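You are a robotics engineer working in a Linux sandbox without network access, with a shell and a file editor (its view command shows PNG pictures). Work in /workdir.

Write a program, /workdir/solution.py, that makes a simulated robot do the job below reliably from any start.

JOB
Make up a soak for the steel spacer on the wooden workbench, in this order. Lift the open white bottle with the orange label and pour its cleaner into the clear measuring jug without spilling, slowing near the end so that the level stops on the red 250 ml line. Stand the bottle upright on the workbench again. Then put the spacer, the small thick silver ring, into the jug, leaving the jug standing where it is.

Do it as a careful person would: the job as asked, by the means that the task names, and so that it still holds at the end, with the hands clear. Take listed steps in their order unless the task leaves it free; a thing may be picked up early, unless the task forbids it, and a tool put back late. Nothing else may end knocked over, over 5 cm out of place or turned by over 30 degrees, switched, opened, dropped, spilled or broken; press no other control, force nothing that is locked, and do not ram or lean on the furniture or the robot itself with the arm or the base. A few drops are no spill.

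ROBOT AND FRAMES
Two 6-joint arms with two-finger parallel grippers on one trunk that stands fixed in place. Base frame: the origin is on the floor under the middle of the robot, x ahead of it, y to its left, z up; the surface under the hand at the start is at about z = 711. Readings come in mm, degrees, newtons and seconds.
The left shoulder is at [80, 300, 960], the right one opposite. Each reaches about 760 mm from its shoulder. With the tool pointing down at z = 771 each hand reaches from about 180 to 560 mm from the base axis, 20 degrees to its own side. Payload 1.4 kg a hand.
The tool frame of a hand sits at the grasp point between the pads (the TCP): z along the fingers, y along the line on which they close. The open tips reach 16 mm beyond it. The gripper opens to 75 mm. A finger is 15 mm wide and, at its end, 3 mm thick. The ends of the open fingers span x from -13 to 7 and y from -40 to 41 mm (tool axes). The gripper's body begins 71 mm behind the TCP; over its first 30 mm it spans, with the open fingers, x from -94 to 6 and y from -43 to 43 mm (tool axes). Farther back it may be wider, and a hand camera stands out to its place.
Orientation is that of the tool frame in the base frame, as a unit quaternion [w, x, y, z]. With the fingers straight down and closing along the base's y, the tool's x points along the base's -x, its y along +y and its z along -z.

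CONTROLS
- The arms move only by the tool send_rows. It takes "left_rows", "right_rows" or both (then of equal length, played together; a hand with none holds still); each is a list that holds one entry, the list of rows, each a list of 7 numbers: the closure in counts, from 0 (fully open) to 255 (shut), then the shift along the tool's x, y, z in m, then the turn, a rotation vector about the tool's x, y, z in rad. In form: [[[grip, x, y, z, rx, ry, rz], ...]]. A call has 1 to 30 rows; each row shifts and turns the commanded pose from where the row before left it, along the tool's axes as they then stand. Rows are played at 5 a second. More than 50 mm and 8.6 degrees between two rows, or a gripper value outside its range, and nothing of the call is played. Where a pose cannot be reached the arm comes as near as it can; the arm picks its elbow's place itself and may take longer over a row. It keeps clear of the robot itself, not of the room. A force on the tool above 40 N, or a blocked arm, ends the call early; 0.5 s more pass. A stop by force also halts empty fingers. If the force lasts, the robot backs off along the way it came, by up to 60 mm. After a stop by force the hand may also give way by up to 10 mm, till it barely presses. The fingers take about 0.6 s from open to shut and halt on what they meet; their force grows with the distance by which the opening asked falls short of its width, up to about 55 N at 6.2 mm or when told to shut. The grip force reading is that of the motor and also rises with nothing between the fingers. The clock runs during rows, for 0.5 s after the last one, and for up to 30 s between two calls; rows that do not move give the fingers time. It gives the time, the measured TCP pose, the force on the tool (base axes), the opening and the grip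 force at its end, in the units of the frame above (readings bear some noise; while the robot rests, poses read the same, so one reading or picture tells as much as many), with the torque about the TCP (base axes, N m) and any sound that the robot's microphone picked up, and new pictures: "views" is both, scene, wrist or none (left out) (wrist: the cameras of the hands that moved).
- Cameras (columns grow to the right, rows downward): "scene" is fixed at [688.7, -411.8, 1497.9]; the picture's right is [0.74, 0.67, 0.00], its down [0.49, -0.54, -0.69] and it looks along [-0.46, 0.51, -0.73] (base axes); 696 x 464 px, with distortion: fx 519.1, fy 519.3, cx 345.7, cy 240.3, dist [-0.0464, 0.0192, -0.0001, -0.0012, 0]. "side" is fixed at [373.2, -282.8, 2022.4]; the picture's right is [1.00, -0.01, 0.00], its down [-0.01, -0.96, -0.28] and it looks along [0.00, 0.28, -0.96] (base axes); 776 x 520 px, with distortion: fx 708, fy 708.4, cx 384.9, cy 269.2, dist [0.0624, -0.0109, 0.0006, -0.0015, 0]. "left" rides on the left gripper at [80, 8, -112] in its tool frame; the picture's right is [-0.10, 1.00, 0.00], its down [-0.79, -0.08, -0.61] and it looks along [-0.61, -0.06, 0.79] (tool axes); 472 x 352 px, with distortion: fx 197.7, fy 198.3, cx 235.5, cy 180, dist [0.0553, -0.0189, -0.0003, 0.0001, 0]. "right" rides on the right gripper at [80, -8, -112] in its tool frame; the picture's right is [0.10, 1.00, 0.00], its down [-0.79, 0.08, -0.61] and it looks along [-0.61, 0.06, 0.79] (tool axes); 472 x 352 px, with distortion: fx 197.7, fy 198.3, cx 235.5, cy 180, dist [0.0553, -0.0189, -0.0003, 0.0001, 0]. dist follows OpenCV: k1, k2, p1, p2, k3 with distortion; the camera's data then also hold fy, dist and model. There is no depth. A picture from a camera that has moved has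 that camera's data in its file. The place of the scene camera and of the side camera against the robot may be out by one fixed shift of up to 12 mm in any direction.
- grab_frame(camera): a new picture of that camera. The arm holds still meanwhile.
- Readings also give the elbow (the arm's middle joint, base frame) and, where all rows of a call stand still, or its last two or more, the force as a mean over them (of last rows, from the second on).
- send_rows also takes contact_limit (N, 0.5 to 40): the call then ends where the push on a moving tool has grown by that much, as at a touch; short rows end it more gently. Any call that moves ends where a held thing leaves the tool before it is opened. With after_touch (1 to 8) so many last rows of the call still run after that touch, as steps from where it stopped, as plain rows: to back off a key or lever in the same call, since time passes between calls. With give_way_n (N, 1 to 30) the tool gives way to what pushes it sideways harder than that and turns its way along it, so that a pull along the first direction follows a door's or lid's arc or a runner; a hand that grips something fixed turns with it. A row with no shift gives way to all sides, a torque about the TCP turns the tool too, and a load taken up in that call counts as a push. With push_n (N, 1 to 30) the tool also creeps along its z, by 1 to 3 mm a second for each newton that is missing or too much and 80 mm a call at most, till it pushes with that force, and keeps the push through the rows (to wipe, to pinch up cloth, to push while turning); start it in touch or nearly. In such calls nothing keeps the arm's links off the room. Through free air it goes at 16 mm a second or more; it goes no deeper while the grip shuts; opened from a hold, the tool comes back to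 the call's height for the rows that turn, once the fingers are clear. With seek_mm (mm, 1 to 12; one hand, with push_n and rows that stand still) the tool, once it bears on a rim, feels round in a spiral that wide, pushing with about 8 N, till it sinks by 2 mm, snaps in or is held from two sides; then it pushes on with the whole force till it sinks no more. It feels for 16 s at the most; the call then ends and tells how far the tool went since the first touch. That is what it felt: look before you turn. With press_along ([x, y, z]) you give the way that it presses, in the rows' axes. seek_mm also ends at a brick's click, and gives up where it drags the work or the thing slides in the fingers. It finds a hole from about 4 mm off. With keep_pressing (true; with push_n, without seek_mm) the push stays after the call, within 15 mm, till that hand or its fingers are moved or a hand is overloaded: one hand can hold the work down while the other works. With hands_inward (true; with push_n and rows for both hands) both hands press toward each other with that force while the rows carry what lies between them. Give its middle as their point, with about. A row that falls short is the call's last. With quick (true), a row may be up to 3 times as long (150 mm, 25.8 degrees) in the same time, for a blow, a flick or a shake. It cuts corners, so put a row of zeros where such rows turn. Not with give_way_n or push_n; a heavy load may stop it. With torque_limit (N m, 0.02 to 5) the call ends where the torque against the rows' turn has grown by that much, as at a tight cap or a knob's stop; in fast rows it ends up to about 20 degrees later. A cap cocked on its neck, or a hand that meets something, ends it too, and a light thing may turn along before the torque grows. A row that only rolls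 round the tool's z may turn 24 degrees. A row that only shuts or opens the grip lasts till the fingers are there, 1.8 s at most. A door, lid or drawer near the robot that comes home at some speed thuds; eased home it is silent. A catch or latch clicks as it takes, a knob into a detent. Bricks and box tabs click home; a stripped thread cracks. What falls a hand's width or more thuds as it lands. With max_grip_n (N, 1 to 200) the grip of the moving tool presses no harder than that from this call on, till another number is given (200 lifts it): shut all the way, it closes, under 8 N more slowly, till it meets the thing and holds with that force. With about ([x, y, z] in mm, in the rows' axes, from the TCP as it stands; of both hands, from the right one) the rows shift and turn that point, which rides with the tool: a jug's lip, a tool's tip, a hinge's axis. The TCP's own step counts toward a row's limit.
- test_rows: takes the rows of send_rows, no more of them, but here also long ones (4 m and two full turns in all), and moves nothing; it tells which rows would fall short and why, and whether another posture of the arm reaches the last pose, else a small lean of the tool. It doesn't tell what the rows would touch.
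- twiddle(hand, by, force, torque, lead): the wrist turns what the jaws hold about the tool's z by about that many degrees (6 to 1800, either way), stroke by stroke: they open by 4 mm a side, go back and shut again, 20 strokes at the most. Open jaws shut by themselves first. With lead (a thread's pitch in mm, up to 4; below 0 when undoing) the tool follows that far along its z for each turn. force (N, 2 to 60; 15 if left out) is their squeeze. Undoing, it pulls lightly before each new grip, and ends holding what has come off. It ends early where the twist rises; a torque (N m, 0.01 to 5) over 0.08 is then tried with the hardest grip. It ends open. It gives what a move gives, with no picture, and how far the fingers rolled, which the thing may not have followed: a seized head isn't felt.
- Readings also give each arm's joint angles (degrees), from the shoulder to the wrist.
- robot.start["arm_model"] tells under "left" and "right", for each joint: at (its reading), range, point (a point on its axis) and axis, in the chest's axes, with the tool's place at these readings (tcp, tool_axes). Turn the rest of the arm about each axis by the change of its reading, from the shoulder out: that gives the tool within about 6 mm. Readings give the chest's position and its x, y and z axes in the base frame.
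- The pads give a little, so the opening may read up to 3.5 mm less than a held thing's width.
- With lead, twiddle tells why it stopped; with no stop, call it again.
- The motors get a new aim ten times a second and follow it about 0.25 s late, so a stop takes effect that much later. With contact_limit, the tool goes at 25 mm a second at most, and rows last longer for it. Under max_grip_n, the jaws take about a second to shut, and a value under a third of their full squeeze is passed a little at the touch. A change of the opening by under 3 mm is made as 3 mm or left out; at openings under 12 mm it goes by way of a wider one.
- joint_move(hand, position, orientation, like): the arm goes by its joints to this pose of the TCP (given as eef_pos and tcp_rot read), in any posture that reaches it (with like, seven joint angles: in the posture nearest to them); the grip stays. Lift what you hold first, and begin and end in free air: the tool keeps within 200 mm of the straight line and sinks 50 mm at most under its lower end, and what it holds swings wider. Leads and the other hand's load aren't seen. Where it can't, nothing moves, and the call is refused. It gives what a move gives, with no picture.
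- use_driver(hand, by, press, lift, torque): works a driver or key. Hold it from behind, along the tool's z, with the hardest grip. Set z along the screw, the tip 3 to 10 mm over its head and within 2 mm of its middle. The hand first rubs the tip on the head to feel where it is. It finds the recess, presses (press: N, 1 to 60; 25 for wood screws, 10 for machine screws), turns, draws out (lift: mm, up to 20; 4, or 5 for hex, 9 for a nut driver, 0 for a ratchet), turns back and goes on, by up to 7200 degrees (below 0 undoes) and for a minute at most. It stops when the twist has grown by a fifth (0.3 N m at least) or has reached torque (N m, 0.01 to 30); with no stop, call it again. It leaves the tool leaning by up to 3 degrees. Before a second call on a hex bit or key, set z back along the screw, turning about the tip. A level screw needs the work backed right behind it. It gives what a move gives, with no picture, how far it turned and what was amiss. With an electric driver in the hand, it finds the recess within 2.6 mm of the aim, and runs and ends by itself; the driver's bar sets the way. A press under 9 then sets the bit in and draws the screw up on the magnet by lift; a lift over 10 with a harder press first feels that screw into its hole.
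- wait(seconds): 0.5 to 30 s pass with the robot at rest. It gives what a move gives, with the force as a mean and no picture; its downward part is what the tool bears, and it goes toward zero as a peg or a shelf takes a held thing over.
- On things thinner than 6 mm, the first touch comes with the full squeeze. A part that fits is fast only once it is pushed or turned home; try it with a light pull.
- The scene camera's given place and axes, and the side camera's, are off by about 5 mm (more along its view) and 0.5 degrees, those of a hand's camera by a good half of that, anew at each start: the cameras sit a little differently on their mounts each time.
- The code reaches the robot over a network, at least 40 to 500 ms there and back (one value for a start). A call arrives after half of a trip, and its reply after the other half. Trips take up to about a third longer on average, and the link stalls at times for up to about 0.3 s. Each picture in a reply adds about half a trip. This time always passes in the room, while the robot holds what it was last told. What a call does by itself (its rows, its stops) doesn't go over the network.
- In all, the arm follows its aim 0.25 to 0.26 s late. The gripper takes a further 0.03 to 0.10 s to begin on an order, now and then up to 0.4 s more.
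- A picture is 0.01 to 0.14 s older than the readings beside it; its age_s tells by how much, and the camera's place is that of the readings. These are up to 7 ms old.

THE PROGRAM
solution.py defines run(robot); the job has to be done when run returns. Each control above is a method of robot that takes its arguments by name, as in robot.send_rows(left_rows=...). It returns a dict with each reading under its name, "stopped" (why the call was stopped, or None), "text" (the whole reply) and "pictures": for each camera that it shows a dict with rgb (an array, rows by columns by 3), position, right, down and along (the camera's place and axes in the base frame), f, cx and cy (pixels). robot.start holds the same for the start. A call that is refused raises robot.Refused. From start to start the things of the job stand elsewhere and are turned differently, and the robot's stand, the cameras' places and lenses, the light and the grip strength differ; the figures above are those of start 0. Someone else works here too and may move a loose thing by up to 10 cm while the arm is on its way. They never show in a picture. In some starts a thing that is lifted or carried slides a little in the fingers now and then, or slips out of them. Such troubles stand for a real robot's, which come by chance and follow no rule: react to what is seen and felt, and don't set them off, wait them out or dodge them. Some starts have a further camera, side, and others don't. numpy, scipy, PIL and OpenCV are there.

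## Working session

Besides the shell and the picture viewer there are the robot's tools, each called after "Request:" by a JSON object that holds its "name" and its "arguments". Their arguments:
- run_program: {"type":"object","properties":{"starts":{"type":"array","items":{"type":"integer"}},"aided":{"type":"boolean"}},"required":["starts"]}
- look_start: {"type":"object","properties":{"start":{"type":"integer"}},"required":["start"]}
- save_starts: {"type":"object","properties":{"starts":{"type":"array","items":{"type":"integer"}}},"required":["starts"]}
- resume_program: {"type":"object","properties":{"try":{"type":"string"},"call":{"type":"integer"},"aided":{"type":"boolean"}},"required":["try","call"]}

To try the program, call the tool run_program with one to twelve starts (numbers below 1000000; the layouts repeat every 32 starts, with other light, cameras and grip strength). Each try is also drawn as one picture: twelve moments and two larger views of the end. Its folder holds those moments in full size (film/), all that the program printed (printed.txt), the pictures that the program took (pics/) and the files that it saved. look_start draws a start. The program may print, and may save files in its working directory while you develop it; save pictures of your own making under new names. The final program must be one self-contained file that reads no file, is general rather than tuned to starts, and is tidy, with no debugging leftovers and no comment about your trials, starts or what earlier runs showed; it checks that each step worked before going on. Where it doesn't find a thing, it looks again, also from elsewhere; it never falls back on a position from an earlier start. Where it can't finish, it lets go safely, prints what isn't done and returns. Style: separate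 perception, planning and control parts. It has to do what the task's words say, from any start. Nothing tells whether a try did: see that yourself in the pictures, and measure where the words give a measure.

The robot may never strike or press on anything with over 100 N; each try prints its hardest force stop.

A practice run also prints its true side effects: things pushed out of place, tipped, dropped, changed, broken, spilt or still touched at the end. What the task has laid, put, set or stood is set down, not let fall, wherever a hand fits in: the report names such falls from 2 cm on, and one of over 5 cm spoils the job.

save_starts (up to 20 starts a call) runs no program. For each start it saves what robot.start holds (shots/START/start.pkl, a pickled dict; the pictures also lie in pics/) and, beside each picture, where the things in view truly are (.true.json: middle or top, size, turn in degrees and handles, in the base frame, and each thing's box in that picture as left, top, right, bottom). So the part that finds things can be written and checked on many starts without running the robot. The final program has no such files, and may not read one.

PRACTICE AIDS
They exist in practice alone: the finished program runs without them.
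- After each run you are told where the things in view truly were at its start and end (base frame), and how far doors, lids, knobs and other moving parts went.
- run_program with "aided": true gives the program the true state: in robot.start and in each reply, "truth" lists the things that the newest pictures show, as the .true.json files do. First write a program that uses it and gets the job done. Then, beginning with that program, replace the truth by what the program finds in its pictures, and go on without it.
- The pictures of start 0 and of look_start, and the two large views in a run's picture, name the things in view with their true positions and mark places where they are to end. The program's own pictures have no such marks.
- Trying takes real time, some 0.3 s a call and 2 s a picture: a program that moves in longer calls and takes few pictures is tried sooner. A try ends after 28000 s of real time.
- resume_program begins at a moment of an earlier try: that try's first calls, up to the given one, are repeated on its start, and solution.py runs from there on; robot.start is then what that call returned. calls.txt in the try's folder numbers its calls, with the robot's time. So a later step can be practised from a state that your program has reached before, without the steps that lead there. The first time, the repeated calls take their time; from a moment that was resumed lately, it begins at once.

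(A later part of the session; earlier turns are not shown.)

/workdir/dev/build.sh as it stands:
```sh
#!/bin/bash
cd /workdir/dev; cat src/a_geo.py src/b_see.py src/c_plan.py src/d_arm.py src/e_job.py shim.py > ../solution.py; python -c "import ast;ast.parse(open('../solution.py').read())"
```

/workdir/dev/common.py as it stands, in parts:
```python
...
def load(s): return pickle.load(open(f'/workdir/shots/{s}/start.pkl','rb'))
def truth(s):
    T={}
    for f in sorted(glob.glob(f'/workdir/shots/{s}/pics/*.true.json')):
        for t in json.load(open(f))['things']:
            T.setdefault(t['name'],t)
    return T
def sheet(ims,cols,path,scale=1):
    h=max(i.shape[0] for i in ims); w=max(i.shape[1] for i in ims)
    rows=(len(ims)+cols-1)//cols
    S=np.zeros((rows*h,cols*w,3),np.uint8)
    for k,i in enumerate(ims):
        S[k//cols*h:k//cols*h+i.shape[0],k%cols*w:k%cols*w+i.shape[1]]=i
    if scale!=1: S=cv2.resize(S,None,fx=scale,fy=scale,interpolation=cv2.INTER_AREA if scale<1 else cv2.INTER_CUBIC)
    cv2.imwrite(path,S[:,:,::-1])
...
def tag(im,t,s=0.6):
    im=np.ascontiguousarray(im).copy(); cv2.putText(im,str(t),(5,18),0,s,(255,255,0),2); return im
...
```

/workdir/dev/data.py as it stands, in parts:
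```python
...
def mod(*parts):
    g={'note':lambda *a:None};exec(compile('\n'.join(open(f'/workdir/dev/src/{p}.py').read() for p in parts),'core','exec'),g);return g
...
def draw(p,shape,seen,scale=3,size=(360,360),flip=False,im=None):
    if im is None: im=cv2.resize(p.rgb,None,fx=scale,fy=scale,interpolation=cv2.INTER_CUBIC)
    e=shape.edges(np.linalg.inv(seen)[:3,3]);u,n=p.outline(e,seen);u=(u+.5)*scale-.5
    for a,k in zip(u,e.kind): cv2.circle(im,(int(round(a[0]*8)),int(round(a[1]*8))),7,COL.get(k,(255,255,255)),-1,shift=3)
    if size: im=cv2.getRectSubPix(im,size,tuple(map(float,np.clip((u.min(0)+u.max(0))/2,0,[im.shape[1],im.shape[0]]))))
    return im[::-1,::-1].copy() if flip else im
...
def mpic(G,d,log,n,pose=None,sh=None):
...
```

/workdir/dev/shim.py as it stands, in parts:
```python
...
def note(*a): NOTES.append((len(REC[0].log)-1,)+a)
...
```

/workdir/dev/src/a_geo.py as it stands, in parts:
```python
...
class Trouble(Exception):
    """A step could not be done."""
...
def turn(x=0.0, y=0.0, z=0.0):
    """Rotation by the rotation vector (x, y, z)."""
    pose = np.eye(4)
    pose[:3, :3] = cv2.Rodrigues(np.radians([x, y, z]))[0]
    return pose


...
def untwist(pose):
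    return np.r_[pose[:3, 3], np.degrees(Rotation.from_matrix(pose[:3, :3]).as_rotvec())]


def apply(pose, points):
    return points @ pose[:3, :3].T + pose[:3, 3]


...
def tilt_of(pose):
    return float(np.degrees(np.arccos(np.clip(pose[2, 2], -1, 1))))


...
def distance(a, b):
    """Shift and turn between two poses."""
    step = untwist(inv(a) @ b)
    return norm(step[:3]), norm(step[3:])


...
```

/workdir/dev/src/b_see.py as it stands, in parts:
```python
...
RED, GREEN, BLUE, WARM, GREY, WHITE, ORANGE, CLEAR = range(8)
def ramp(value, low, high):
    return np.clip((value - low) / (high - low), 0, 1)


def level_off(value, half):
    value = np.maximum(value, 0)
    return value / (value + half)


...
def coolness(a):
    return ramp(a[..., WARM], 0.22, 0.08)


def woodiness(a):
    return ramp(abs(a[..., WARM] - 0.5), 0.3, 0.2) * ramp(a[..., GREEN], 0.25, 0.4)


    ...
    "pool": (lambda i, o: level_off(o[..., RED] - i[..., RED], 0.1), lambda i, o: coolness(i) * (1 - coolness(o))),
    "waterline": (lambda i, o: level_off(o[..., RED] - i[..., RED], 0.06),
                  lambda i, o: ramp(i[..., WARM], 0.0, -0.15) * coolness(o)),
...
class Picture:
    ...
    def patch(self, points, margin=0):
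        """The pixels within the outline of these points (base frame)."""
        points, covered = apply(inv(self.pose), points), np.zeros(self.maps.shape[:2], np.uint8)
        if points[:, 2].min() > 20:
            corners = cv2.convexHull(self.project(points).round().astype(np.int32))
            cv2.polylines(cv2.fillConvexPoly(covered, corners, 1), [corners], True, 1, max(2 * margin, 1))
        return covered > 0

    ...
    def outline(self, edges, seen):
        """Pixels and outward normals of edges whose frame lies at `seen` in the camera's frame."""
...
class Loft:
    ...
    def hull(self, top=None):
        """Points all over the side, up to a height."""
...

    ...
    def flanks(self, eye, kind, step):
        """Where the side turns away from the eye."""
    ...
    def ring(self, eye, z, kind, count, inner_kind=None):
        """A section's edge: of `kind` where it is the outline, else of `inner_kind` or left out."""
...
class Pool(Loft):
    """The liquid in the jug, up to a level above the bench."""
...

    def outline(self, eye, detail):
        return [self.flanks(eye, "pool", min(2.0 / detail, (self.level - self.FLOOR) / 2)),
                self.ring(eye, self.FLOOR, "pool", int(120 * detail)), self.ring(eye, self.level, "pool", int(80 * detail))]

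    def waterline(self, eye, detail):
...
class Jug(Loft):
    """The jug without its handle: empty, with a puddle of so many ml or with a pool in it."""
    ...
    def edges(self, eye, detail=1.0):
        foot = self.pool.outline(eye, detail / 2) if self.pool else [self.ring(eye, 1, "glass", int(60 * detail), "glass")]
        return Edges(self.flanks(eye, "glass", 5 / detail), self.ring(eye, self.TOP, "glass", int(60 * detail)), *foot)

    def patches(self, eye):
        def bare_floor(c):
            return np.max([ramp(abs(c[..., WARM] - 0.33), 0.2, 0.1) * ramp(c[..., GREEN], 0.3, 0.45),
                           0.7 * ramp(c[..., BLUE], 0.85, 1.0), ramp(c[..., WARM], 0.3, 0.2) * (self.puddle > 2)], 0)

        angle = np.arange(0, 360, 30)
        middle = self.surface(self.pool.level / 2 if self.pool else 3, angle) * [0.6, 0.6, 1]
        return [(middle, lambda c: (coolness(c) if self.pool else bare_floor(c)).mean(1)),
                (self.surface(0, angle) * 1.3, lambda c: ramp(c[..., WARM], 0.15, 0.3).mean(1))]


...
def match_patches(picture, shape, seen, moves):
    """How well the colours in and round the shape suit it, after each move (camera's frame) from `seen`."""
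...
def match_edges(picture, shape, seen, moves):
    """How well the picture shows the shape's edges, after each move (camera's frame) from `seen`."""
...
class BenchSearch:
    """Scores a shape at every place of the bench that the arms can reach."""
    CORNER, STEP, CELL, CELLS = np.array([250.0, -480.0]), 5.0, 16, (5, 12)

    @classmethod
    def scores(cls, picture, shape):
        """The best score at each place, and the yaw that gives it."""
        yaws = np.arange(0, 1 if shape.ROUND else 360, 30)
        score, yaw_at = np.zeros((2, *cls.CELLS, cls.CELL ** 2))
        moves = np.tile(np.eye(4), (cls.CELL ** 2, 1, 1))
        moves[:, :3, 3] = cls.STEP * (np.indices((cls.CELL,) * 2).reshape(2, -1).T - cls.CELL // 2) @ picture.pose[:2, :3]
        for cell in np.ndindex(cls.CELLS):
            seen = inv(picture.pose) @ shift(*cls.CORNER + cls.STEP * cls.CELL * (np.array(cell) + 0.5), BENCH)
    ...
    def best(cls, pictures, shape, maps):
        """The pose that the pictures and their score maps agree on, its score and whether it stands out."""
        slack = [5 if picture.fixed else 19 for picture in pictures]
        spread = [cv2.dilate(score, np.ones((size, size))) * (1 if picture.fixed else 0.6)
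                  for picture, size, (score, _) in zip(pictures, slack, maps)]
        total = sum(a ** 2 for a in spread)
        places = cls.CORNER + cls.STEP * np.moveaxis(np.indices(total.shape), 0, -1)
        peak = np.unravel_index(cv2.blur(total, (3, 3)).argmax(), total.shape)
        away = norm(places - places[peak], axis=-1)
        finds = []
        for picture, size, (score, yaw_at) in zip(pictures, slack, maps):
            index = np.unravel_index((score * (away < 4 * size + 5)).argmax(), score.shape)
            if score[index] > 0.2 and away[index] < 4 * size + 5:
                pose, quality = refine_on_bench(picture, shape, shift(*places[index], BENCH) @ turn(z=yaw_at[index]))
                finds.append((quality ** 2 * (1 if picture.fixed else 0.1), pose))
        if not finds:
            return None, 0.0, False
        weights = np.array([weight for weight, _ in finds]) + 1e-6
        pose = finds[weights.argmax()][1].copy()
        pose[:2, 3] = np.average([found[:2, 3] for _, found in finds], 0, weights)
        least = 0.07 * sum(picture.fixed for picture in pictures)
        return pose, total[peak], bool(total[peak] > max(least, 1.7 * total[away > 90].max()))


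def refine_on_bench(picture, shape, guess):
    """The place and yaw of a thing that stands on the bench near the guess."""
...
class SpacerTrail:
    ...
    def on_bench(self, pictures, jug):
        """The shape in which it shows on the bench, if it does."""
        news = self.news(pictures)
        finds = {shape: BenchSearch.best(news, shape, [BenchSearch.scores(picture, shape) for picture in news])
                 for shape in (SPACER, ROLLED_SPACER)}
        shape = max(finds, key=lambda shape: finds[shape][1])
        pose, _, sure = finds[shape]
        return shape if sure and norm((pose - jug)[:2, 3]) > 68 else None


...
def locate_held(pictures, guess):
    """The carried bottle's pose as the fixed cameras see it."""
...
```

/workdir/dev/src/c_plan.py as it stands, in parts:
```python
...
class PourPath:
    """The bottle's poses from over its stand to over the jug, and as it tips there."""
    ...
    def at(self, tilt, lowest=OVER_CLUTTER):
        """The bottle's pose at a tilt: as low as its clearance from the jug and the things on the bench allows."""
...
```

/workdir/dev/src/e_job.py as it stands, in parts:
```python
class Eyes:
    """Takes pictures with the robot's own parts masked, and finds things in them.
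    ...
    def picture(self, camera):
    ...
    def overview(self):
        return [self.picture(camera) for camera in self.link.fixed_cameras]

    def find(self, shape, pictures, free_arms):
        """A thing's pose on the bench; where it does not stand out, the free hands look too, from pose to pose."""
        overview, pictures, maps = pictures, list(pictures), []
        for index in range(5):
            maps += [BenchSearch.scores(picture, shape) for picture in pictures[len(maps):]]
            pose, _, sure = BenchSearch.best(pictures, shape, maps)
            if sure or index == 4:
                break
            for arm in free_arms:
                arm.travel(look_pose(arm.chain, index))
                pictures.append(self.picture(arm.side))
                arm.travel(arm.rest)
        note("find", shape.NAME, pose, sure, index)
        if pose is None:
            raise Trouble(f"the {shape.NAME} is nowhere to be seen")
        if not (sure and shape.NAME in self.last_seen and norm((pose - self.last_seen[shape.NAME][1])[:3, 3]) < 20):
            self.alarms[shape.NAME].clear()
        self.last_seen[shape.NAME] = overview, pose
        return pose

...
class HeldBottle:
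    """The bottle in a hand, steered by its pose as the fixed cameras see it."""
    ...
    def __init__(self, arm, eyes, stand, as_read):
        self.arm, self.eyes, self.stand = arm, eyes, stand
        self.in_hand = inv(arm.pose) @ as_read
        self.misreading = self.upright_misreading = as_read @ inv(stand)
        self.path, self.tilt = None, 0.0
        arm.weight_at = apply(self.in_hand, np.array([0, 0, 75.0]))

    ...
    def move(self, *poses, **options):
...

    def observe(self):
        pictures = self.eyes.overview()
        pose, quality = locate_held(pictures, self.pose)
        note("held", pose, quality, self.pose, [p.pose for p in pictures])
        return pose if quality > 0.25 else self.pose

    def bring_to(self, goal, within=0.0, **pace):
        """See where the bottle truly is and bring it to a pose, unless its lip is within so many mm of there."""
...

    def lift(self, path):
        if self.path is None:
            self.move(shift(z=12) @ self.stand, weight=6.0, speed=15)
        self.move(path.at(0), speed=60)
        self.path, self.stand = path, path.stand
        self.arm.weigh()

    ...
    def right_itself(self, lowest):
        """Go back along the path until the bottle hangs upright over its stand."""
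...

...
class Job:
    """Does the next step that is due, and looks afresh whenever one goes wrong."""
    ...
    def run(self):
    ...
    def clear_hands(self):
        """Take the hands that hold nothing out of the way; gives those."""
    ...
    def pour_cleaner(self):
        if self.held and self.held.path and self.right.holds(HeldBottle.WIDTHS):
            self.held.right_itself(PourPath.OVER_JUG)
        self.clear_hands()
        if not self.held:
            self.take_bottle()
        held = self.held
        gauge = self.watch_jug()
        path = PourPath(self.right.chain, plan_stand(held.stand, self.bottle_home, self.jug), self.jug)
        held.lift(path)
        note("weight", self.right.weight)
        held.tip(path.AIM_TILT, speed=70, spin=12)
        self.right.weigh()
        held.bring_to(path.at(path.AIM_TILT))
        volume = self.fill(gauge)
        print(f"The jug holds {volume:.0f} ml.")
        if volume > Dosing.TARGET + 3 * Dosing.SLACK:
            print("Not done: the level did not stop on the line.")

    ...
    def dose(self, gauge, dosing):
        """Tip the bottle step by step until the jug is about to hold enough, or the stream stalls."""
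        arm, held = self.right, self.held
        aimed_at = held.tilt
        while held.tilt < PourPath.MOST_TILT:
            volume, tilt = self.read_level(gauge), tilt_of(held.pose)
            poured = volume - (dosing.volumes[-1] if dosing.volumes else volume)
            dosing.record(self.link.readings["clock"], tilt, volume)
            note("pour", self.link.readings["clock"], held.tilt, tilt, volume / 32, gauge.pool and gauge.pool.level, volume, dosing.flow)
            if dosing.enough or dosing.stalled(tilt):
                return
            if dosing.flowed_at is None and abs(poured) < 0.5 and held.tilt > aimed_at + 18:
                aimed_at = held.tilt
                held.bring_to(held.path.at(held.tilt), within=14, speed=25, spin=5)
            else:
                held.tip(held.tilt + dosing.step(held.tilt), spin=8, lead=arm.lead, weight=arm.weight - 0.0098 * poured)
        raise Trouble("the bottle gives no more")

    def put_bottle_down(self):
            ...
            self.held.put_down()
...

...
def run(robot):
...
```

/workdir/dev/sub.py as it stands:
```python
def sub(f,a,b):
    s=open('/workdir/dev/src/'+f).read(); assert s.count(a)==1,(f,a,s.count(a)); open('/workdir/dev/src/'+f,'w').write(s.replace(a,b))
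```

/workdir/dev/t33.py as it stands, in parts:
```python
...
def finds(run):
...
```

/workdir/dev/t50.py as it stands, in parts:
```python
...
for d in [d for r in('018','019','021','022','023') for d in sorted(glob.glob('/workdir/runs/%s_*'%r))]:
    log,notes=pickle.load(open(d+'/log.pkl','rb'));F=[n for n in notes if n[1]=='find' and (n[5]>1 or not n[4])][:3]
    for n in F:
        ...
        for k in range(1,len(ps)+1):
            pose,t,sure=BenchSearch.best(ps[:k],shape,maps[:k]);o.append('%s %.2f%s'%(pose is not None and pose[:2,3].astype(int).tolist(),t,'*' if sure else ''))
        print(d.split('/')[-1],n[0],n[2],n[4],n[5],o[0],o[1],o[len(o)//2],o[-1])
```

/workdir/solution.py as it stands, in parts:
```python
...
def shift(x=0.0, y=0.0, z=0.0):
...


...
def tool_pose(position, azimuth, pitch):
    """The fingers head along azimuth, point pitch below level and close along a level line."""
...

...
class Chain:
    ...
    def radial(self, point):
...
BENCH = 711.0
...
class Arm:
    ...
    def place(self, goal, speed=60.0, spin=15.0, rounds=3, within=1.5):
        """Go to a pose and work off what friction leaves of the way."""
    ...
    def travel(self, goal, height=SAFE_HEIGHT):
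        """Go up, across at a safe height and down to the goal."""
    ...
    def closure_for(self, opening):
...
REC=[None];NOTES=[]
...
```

```bash
cd /workdir/dev; export OMP_NUM_THREADS=1; python - <<'E'
from sub import sub
sub('b_see.py','''        """The pose that the pictures and their score maps agree on, its score and whether it stands out."""''','''        """The pose that the pictures and their score maps agree on, its score and how many times it outdoes the next."""''')
sub('b_see.py','return None, 0.0, False','return None, 0.0, 0.0')
sub('b_see.py','''        least = 0.07 * sum(picture.fixed for picture in pictures)
        return pose, total[peak], bool(total[peak] > max(least, 1.7 * total[away > 90].max()))
''','''        noise = 0.04 * sum(picture.fixed for picture in pictures)
        return pose, total[peak], total[peak] / max(noise, total[away > 90].max())
''')
sub('b_see.py','''np.array([250.0, -480.0]), 5.0, 16, (5, 12)
''','''np.array([250.0, -480.0]), 5.0, 16, (5, 12)
    SURE, LIKELY = 1.7, 1.3
''')
sub('b_see.py','''        pose, _, sure = finds[shape]
        return shape if sure and''','''        pose, _, lead = finds[shape]
        return shape if lead > BenchSearch.SURE and''')
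sub('e_job.py','''            pose, _, sure = BenchSearch.best(pictures, shape, maps)
''','''            pose, _, lead = BenchSearch.best(pictures, shape, maps)
            sure = lead > BenchSearch.SURE
''')
sub('e_job.py','''        if pose is None:
            raise''','''        if lead < BenchSearch.LIKELY:
            raise''')
E
sed -i "s/t,'\*' if sure else ''/t,' x%.1f'%sure/; s/n\[5\]>1 or not n\[4\])\]\[:3\]/n[5]>0 or not n[4])][:6]/" t50.py; time python t50.py | grep -v 019_start34
```

```text
018_start17 190 jug True 1 [445, -9] 0.12 x3.0 [445, -9] 0.16 x2.0 [445, -9] 0.16 x2.0 [443, -14] 0.21 x2.6
018_start22 199 jug True 1 [419, 124] 0.07 x1.8 [420, 122] 0.12 x1.5 [420, 122] 0.13 x1.6 [419, 124] 0.15 x1.8
019_start28 182 jug True 1 [484, 70] 0.09 x2.2 [484, 70] 0.10 x1.2 [487, 64] 0.14 x1.8 [482, 67] 0.17 x2.1
019_start30 297 spacer False 4 False 0.00 x0.0 [626, 34] 0.11 x1.0 [418, -111] 0.17 x1.2 [415, -109] 0.22 x1.1
019_start30 324 spacer False 4 False 0.00 x0.0 [626, 33] 0.11 x1.0 [420, -110] 0.19 x1.2 [415, -108] 0.24 x1.1
019_start30 351 spacer False 4 False 0.00 x0.0 [626, 33] 0.11 x1.1 [418, -110] 0.17 x1.2 [414, -112] 0.21 x1.1
019_start30 378 spacer False 4 False 0.00 x0.0 [626, 34] 0.11 x1.3 [413, -109] 0.17 x1.1 [410, -107] 0.22 x1.1
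019_start30 411 spacer False 4 False 0.00 x0.0 [626, 34] 0.11 x1.1 [421, -112] 0.18 x1.1 [417, -109] 0.23 x1.1
019_start30 438 spacer False 4 False 0.00 x0.0 [626, 33] 0.12 x1.2 [407, -102] 0.17 x1.1 [404, -100] 0.22 x1.1
021_start100 192 jug True 1 [461, 122] 0.08 x1.9 [457, 115] 0.12 x1.5 [464, 123] 0.17 x2.2 [462, 123] 0.20 x2.5
021_start102 167 jug True 1 [509, 27] 0.09 x2.2 [509, 27] 0.09 x1.2 [525, 24] 0.11 x1.4 [527, 23] 0.16 x2.0
021_start34 200 jug True 1 [490, 38] 0.09 x2.3 [490, 38] 0.12 x1.5 [490, 38] 0.13 x1.6 [501, 37] 0.17 x2.1
022_start106 191 jug True 2 [498, 78] 0.08 x2.0 [498, 78] 0.08 x1.1 [497, 75] 0.12 x1.5 [498, 73] 0.18 x2.2
023_start115 182 jug True 1 [489, 25] 0.05 x1.1 [489, 25] 0.05 x1.3 [489, 25] 0.05 x1.3 [488, 16] 0.09 x2.4
023_start116 285 bottle False 4 [286, 14] 0.04 x1.1 [286, 14] 0.05 x1.1 [285, 13] 0.08 x1.0 [284, 14] 0.12 x1.0
023_start116 310 bottle False 4 [287, 15] 0.04 x1.0 [287, 15] 0.05 x1.1 [331, 301] 0.08 x1.1 [305, 250] 0.12 x1.0
023_start116 335 bottle False 4 [287, 15] 0.04 x1.1 [287, 15] 0.05 x1.2 [285, 14] 0.08 x1.0 [284, 14] 0.12 x1.1
023_start116 360 bottle False 4 [286, 14] 0.05 x1.3 [286, 14] 0.06 x1.3 [285, 13] 0.09 x1.0 [286, 14] 0.13 x1.1
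023_start116 385 bottle False 4 [287, 17] 0.05 x1.1 [287, 17] 0.06 x1.3 [286, 15] 0.09 x1.1 [285, 16] 0.12 x1.1
023_start116 421 bottle False 4 [286, 17] 0.05 x1.1 [286, 17] 0.05 x1.2 [285, 16] 0.08 x1.0 [285, 17] 0.12 x1.0
023_start117 164 jug True 1 False 0.00 x0.0 [481, 45] 0.05 x1.1 [481, 45] 0.05 x1.1 [477, 47] 0.08 x2.1
023_start118 176 jug True 2 False 0.00 x0.0 False 0.00 x0.0 [412, 144] 0.03 x0.8 [415, 146] 0.08 x1.9
023_start119 192 jug True 1 False 0.00 x0.0 [401, 45] 0.07 x1.8 [401, 45] 0.07 x1.8 [393, 36] 0.11 x2.7
023_start120 182 jug True 3 False 0.00 x0.0 False 0.00 x0.0 [492, -12] 0.06 x1.2 [477, -6] 0.12 x2.1
023_start133 164 jug True 1 False 0.00 x0.0 [544, -4] 0.05 x1.3 [544, -4] 0.05 x1.3 [536, 8] 0.08 x1.8
real	2m25.485s
user	2m25.139s
sys	0m0.252s
```

```bash
cd /workdir/dev; export OMP_NUM_THREADS=1; sed -i 's/SURE, LIKELY = 1.7, 1.3/SURE, LIKELY = 1.7, 1.35/' src/b_see.py; cat > t51.py <<'E'
from data import *;G=mod('a_geo','b_see','c_plan');globals().update(G)
D=[];ims=[]
for d in [d for r in('018','019','021','022','023') for d in sorted(glob.glob('/workdir/runs/%s_*'%r))]:
    log,notes=pickle.load(open(d+'/log.pkl','rb'));V=[n for n in notes if n[1]=='volume']
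    if not V or V[-1][2]<230: continue
    n=[n for n in notes if n[1]=='find' and n[2]=='jug' and n[0]>V[-1][0]][0];j0=[n for n in notes if n[1]=='find' and n[2]=='jug' and n[0]<V[-1][0]][-1][3]
    fx=[i for i in range(n[0]+1) if log[i][0]=='grab_frame' and log[i][1]['camera'] in('side','scene')]
    shape=Jug(Pool(36.8))
    for i in fx[-(1 if '023_' in d else 2):]:
        p=mpic(G,d,log,i);pose,q=refine_on_bench(p,shape,j0);seen=inv(p.pose)@pose;mv=np.eye(4)[None]
        D.append((d,i,j0));c=match_patches(p,shape,seen,mv)[0];e=match_edges(p,shape,seen,mv)[0]
        if c*e<0.27: ims.append(tag(draw(p,shape,seen,2,(230,260)),'%s c%.2f e%.2f'%(d.split('start')[-1],c,e),.5))
print(len(D),len(ims));pickle.dump(D,open('filled.pkl','wb'));sheet(ims[-18:],6,'/workdir/v/a.png')
E
python t51.py
```

```text
79 50
```

View /workdir/v/a.png

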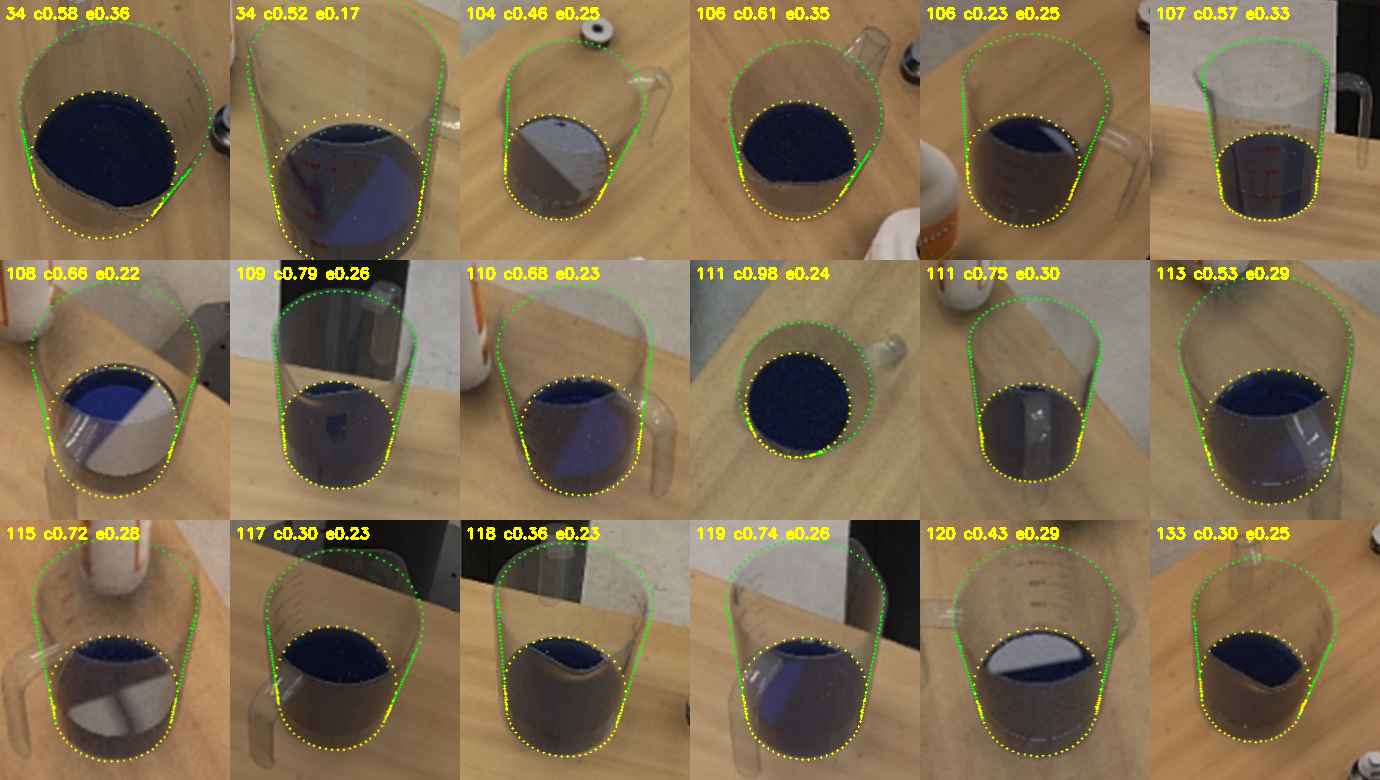

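```bash
cd /workdir/dev; export OMP_NUM_THREADS=1; cat > t52.py <<'E'
from data import *;G=mod('a_geo','b_see','c_plan');globals().update(G)
D=pickle.load(open('filled.pkl','rb'));shape=Jug(Pool(36.8));I=[];O=[];logs={}
for d,i,j0 in D:
    if d not in logs: logs[d]=pickle.load(open(d+'/log.pkl','rb'))[0]
    p=mpic(G,d,logs[d],i);pose,q=refine_on_bench(p,shape,j0);h=apply(pose,shape.pool.hull());m=p.patch(h).astype(np.uint8)
    inner=cv2.erode(m,np.ones((5,5)))>0;outer=(cv2.dilate(m,np.ones((11,11)))>0)&~(cv2.dilate(m,np.ones((5,5)))>0)
    ok=p.maps[...,CLEAR]>0
    I.append(p.maps[inner&ok][::7]);O.append(p.maps[outer&ok][::3])
for A in(I,O):
    A=np.concatenate(A);H=np.histogram2d(A[:,WARM],A[:,RED],[[-9,0,.1,.15,.2,.25,.3,.35,.4,.45,.5,9],[0,.3,.4,.5,.6,.7,.8,.9,1,9]])[0];print((1000*H/H.sum()).astype(int))
E
python t52.py
```

```text
[[498  93  19   5   5   0   3   0   0]
 [ 16  72  19   6   3   5   1   0   0]
 [  1  23  17   2   1   3   0   0   0]
 [  0  22  15   2   1   0   0   0   0]
 [  0  10  16   4   1   0   0   0   0]
 [  0   6  16   5   1   1   0   0   0]
 [  0   1  12   5   2   1   0   0   0]
 [  0   0   6   5   2   1   0   0   0]
 [  0   0   1   4   4   4   2   0   0]
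 [  0   0   0   3   7   5   1   0   0]
 [  0   0   0   0   3   6   0   0   0]]
[[  2   0   0   0   0   0   0   0   0]
 [  0   0   0   0   0   0   0   0   0]
 [  0   0   0   0   0   0   0   0   0]
 [  0   0   0   0   0   0   0   0   0]
 [  0   0   0   0   0   0   0   0   0]
 [  0   0   0   0   1   1   1   0   0]
 [  0   0   0   0   3   6   7   7   2]
 [  0   0   0   0   4  19  35  22   6]
 [  0   0   0   0   8  65  96  59  26]
 [  0   0   0   0  15  88 100  97  62]
 [  0   0   0   0   6  48  49  75  63]]
```

```bash
cd /workdir/dev; export OMP_NUM_THREADS=1; cp src/b_see.py /tmp/b_old.py; python - <<'E'
from sub import sub
sub('b_see.py','''def woodiness(a):''','''def wetness(a):
    """The liquid is blue from above and dull brown through the jug's wall, which mirrors the wood."""
    return ramp(a[..., WARM] + 0.5 * np.minimum(a[..., RED], 0.8), 0.72, 0.55)


def woodiness(a):''')
sub('b_see.py','''    "waterline": (''','''    "wet": (lambda i, o: level_off(o[..., RED] - i[..., RED], 0.1), lambda i, o: wetness(i) * (1 - wetness(o))),
    "waterline": (''')
sub('b_see.py','''    def outline(self, eye, detail):
        return [self.flanks(eye, "pool", min(2.0 / detail, (self.level - self.FLOOR) / 2)),
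                self.ring(eye, self.FLOOR, "pool", int(120 * detail)), self.ring(eye, self.level, "pool", int(80 * detail))]
''','''    def outline(self, eye, detail, kind="pool"):
        return [self.flanks(eye, kind, min(2.0 / detail, (self.level - self.FLOOR) / 2)),
                self.ring(eye, self.FLOOR, kind, int(120 * detail)), self.ring(eye, self.level, kind, int(80 * detail))]
''')
sub('b_see.py','''    def outline(self, eye, detail):
        return [self.ring(eye, self.level, "pool", int(80 * detail))]
''','''    def outline(self, eye, detail, kind="pool"):
        return [self.ring(eye, self.level, kind, int(80 * detail))]
''')
sub('b_see.py','''        foot = self.pool.outline(eye, detail / 2) if self.pool else [self.ring(eye, 1, "glass", int(60 * detail), "glass")]
''','''        count = int(60 * detail)
        foot = self.pool.outline(eye, detail / 2, "wet") if self.pool else [self.ring(eye, 1, "glass", count, "glass")]
''')
sub('b_see.py','self.ring(eye, self.TOP, "glass", int(60 * detail)), *foot','self.ring(eye, self.TOP, "glass", count), *foot')
sub('b_see.py','(coolness(c) if self.pool else bare_floor(c))','(wetness(c) if self.pool else bare_floor(c))')
E
cp /tmp/b_old.py src/b_old.py
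cat > t53.py <<'E'
from data import *
from multiprocessing import Pool as MP
GS=[mod('a_geo',b,'c_plan') for b in('b_old','b_see')]
def job(a):
    d,i,j0=a;log=pickle.load(open(d+'/log.pkl','rb'))[0];o=[]
    for G in GS:
        p=mpic(G,d,log,i);shape=G['Jug'](G['Pool'](36.8));B=G['BenchSearch']
        pose,t,lead=B.best([p],shape,[B.scores(p,shape)]);o+=[t,lead,99 if pose is None else np.linalg.norm((pose-j0)[:2,3])]
    return p.cam,o,d,i
def job2(a):
    d,n=a;log=pickle.load(open(d+'/log.pkl','rb'))[0];o=[]
    for G in GS:
        p=mpic(G,d,log,n[0],n[3]);pose,q=G['locate'](p,G['Jug'](G['Pool'](n[7])),n[6],*((12,3) if abs(n[6][2,3]-711)<1e-6 else (4,1.5)));o+=[q,*(pose-n[4])[:3,3]]
    return o
if __name__=='__main__':
    D=pickle.load(open('filled.pkl','rb'));np.set_printoptions(precision=2)
    L=[(d,n) for d in sorted({a[0] for a in D}) for n in pickle.load(open(d+'/log.pkl','rb'))[1] if n[1]=='look' and n[2]=='jug' and n[7]]
    with MP(2) as P: R=P.map(job,D);R2=P.map(job2,L)
    for cam in('side','scene'):
        A=np.array([r[1] for r in R if r[0]==cam]);print(cam,len(A));print(np.percentile(A,[0,5,25,50,75,95,100],axis=0))
    print([(r[2][-12:],r[3],np.round(r[1][3:],2).tolist()) for r in R if r[1][4]<1.7 or r[1][5]>18])
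    print(np.percentile(np.array(R2),[0,5,25,50,75,95,100],axis=0))
E
time python t53.py
```

```text
side 36
[[ 0.07  1.85  0.51  0.08  1.96  1.26]
 [ 0.08  1.97  1.22  0.1   2.46  1.31]
 [ 0.11  2.69  2.23  0.14  3.46  2.68]
 [ 0.13  3.37  3.6   0.16  4.02  3.77]
 [ 0.18  4.47  5.43  0.2   5.04  5.31]
 [ 0.24  6.04  9.74  0.25  6.14  9.39]
 [ 0.27  6.69 21.47  0.27  6.84 25.31]]
scene 43
[[ 0.    0.    1.57  0.05  1.18  0.39]
 [ 0.    0.    3.12  0.06  1.4   1.55]
 [ 0.    0.    6.08  0.07  1.75  3.06]
 [ 0.    0.   99.    0.1   2.4   5.56]
 [ 0.05  1.14 99.    0.11  2.66  8.99]
 [ 0.08  2.1  99.    0.17  4.32 15.45]
 [ 0.1   2.59 99.    0.21  5.13 32.48]]
[('/018_start17', 188, [0.06, 1.57, 8.49]), ('/018_start19', 189, [0.06, 1.62, 5.56]), ('/019_start19', 188, [0.07, 1.64, 4.54]), ('/019_start28', 180, [0.06, 1.49, 3.12]), ('/019_start34', 405, [0.11, 2.64, 25.31]), ('/019_start34', 406, [0.08, 1.88, 32.48]), ('021_start102', 165, [0.07, 1.79, 18.05]), ('021_start105', 169, [0.07, 1.63, 9.55]), ('022_start108', 178, [0.05, 1.18, 3.29]), ('023_start117', 162, [0.06, 1.5, 9.16]), ('023_start120', 168, [0.06, 1.39, 4.69]), ('023_start133', 162, [0.05, 1.36, 1.94])]
[[ 0.2   0.    0.    0.    0.19 -6.88 -2.18 -2.78]
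 [ 0.23  0.    0.    0.    0.23 -0.43 -1.29 -1.79]
 [ 0.28  0.    0.    0.    0.28 -0.03 -0.06 -0.06]
 [ 0.34  0.    0.    0.    0.35  0.01  0.   -0.01]
 [ 0.39  0.    0.    0.    0.39  0.05  0.04  0.04]
 [ 0.46  0.    0.    0.    0.46  1.12  0.16  0.76]
 [ 0.5   0.    0.    0.    0.5   1.58  5.59  3.4 ]]
real	0m31.176s
user	0m56.035s
sys	0m1.498s
```

```bash
cd /workdir/dev; export OMP_NUM_THREADS=1; rm src/b_old.py; python - <<'E'
from sub import sub
sub('e_job.py','''        self.path, self.tilt = None, 0.0
''','''        self.path, self.tilt, self.firm = None, 0.0, True
''')
sub('e_job.py','''        pictures = self.eyes.overview()
        pose, quality = locate_held(pictures, self.pose)
        note("held", pose, quality, self.pose, [p.pose for p in pictures])
        return pose if quality > 0.25 else self.pose
''','''        """The bottle's pose as it is seen. The hold is no longer firm once it has swung in the fingers or is not seen."""
        pictures = self.eyes.overview()
        for swing in (0, -15, 15, -30, 30):
            in_hand = turn(y=swing) @ self.in_hand
            pose, quality = locate_held(pictures, inv(self.misreading) @ self.arm.pose @ in_hand)
            note("held", pose, quality, self.pose, [p.pose for p in pictures])
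            if quality > (0.33 if swing else 0.25):
                self.in_hand, self.firm = in_hand, self.firm and distance(pose, self.pose)[1] < 13
                return pose
        self.firm = False
        return self.pose
''')
sub('e_job.py','''    def lift(self, path):''','''    def aim(self, **options):
        """Bring the lip to its place over the jug."""
        self.bring_to(self.path.at(self.tilt), **options)
        if not self.firm:
            raise Trouble("the bottle does not sit in the hand as it was taken")

    def lift(self, path):''')
sub('e_job.py','held.bring_to(path.at(path.AIM_TILT))','held.aim()')
sub('e_job.py','held.bring_to(held.path.at(held.tilt), within=14','held.aim(within=14')
sub('e_job.py','''            self.held.right_itself(PourPath.OVER_JUG)
        self.clear_hands()
''','''            self.held.right_itself(PourPath.OVER_JUG)
            if not self.held.firm:
                self.put_bottle_down()
        self.clear_hands()
''')
E
cat x_roll.py; python - <<'E'
import sys;sys.path.insert(0,'.')
from data import *;G=mod('a_geo','b_see','c_plan');globals().update(G)
A=[]
for d in [d for r in('018','019','021','022','023') for d in sorted(glob.glob('/workdir/runs/%s_*'%r))]:
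    log,notes=pickle.load(open(d+'/log.pkl','rb'))
    A+=[(distance(n[2],n[4])[1],tilt_of(n[4]),d[-7:],np.round(untwist(inv(n[4])@n[2])[3:])) for n in notes if n[1]=='held' and n[3]>.25]
A.sort(key=lambda a:-a[0]);print(len(A));[print(a) for a in A[:8]];print(max(a[0] for a in A if a[1]>30))
E
```

```text
def stand_on_rim(job, azimuth):
    arm=job.left;job.get_ready();pictures=job.eyes.overview()
    job.jug=job.eyes.find(JUG,pictures,[]);job.bottle=job.eyes.find(BOTTLE,pictures,[]);sp=job.eyes.find(SPACER,pictures,[])
    grip=tool_pose(sp[:3,3]+[0,0,18],arm.chain.radial(sp[:3,3])-20,48)
    arm.closure=arm.closure_for(62)
    job.approach(arm,SPACER,sp,[inv(sp)@shift(z=up)@grip for up in(110,55,22,0)]);arm.grip(255);arm.way_out=None
    arm.move(shift(z=40)@arm.goal,speed=60)
    x=375 if REC[0].truth['wooden workbench']['top'][0]<680 else 392
    goal=tool_pose([x,270,BENCH+27],azimuth,121)
    arm.move(tool_pose([x,270,BENCH+60],azimuth,70),shift(z=30)@goal,speed=80);arm.place(goal)
    arm.grip(arm.closure_for(60));arm.move(shift(z=40)@arm.goal,speed=50);arm.move(tool_pose([x,270,BENCH+120],0,70));arm.withdraw()
def _run(robot):
    job=Job(robot);arm=job.left
    rng=np.random.default_rng(int(abs(robot.start['left_eef_pos'][0]*10+robot.start['right_eef_pos'][1]*1000)))
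    stand_on_rim(job,rng.uniform(-25,5))
    job.eyes.overview();t=REC[0].truth['thick steel spacer'];print(t)
    c=np.array(t['centre']);sp=shift(*c[:2],BENCH)
    for i in range(4): arm.travel(look_pose(arm.chain,i));note('data',job.eyes.picture('left').pose)
    arm.closure=arm.closure_for(62)
    for az in(-70,-35,rng.uniform(-10,50)):
        grip=tool_pose(sp[:3,3]+[0,0,22],az,65)
        arm.travel(shift(z=110)@grip,BENCH+100)
        for up in(110,55,30): arm.place(shift(z=up)@grip);note('data',job.eyes.picture('left').pose)
    arm.place(grip);arm.grip(255);print(az,arm.opening);job.eyes.overview();print(REC[0].truth['thick steel spacer'])
    arm.move(shift(z=30)@arm.goal,speed=50);job.eyes.overview();print(arm.opening,REC[0].truth['thick steel spacer'])
    arm.move(shift(z=-30)@arm.goal,speed=50);arm.withdraw()
275
(np.float64(10.94232733490143), 41.08987743659524, 'tart133', array([ 5., -1., 10.]))
(np.float64(10.237579983296685), 40.90822497516816, 'tart114', array([ 8., -5.,  5.]))
(np.float64(9.742080153242078), 80.78282746250285, 'tart133', array([8., 2., 6.]))
(np.float64(7.801259631893648), 42.19077792935636, 'tart133', array([-0.,  0.,  8.]))
(np.float64(7.59058142761543), 61.39789661095977, 'tart133', array([3., 2., 7.]))
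(np.float64(7.195487160673931), 0.20844509114636176, 'start24', array([ 1., -1., -7.]))
(np.float64(7.158954188416844), 41.3850617687101, 'tart119', array([ 2.,  1., -7.]))
(np.float64(6.943630922873784), 61.444832840936414, 'tart119', array([-3., -3.,  6.]))
10.94232733490143
```

```bash
cd /workdir/dev; export OMP_NUM_THREADS=1; python - <<'E'
from sub import sub
sub('e_job.py','''self.firm and distance(pose, self.pose)[1] < 13''','''self.firm and tilt_of(inv(self.pose) @ pose) < 14''')
E
cat > x_fault.py <<'E'

def inject(robot, modes):
    rng=np.random.default_rng(int(abs(robot.start['left_eef_pos'][0]*10+robot.start['right_eef_pos'][1]*1000)));done=set()
    def once(k):
        if k in done or k.split(':')[0] not in modes: return False
        done.add(k);return True
    lift,find,take=HeldBottle.lift,Eyes.find,Job.take_spacer
    def lift2(self,path):
        lift(self,path)
        if once('swing'):
            a=rng.choice([-22,-12,12,22]);print('inject swing',a);self.in_hand=turn(y=a)@self.in_hand
    def find2(self,shape,pictures,free):
        pose=find(self,shape,pictures,free)
        key='off:'+shape.NAME+str(len(free))+str(bool(getattr(shape,'pool',0)))
        if not(key=='off:jug2False') and once(key):
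            a=rng.uniform(0,360);r=rng.uniform(30,90);print('inject off',shape.NAME,int(a),int(r))
            pose=shift(r*np.cos(np.radians(a)),r*np.sin(np.radians(a)))@pose;self.last_seen[shape.NAME]=(self.last_seen[shape.NAME][0],pose)
        return pose
    def take2(self,pictures,free):
        take(self,pictures,free)
        if once('rim'):
            arm=self.left;pitch=np.degrees(np.arcsin(-arm.goal[2,2]));x=375 if REC[0].truth['wooden workbench']['top'][0]<680 else 392;az=rng.uniform(-25,5)
            print('inject rim',pitch)
            goal=tool_pose([x,290,BENCH+27],az,pitch+73)
            arm.travel(tool_pose([x,290,BENCH+90],az,70),BENCH+200);arm.move(shift(z=30)@goal,speed=80);arm.place(goal)
            arm.grip(arm.closure_for(60));arm.move(shift(z=40)@arm.goal,speed=50);arm.move(tool_pose([x,290,BENCH+120],0,70))
            raise Trouble('injected')
    HeldBottle.lift,Eyes.find,Job.take_spacer=lift2,find2,take2
    if 'rim' in modes:
        global plan_spacer_approach
        plan=plan_spacer_approach
        def plan2(chain,sp,jug,bottle):
            if 'rim' in done: return plan(chain,sp,jug,bottle)
            grip=tool_pose(sp[:3,3]+[0,0,18],chain.radial(sp[:3,3])-20,48);return [inv(sp)@shift(z=up)@grip for up in(110,55,22,0)]
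        plan_spacer_approach=plan2
def _run(robot):
    inject(robot,MODES);Job(robot).run()
E
bash build.sh; cat x_fault.py >> ../solution.py; echo "MODES=('swing','rim')" >> ../solution.py
```

```text
(no output)
```

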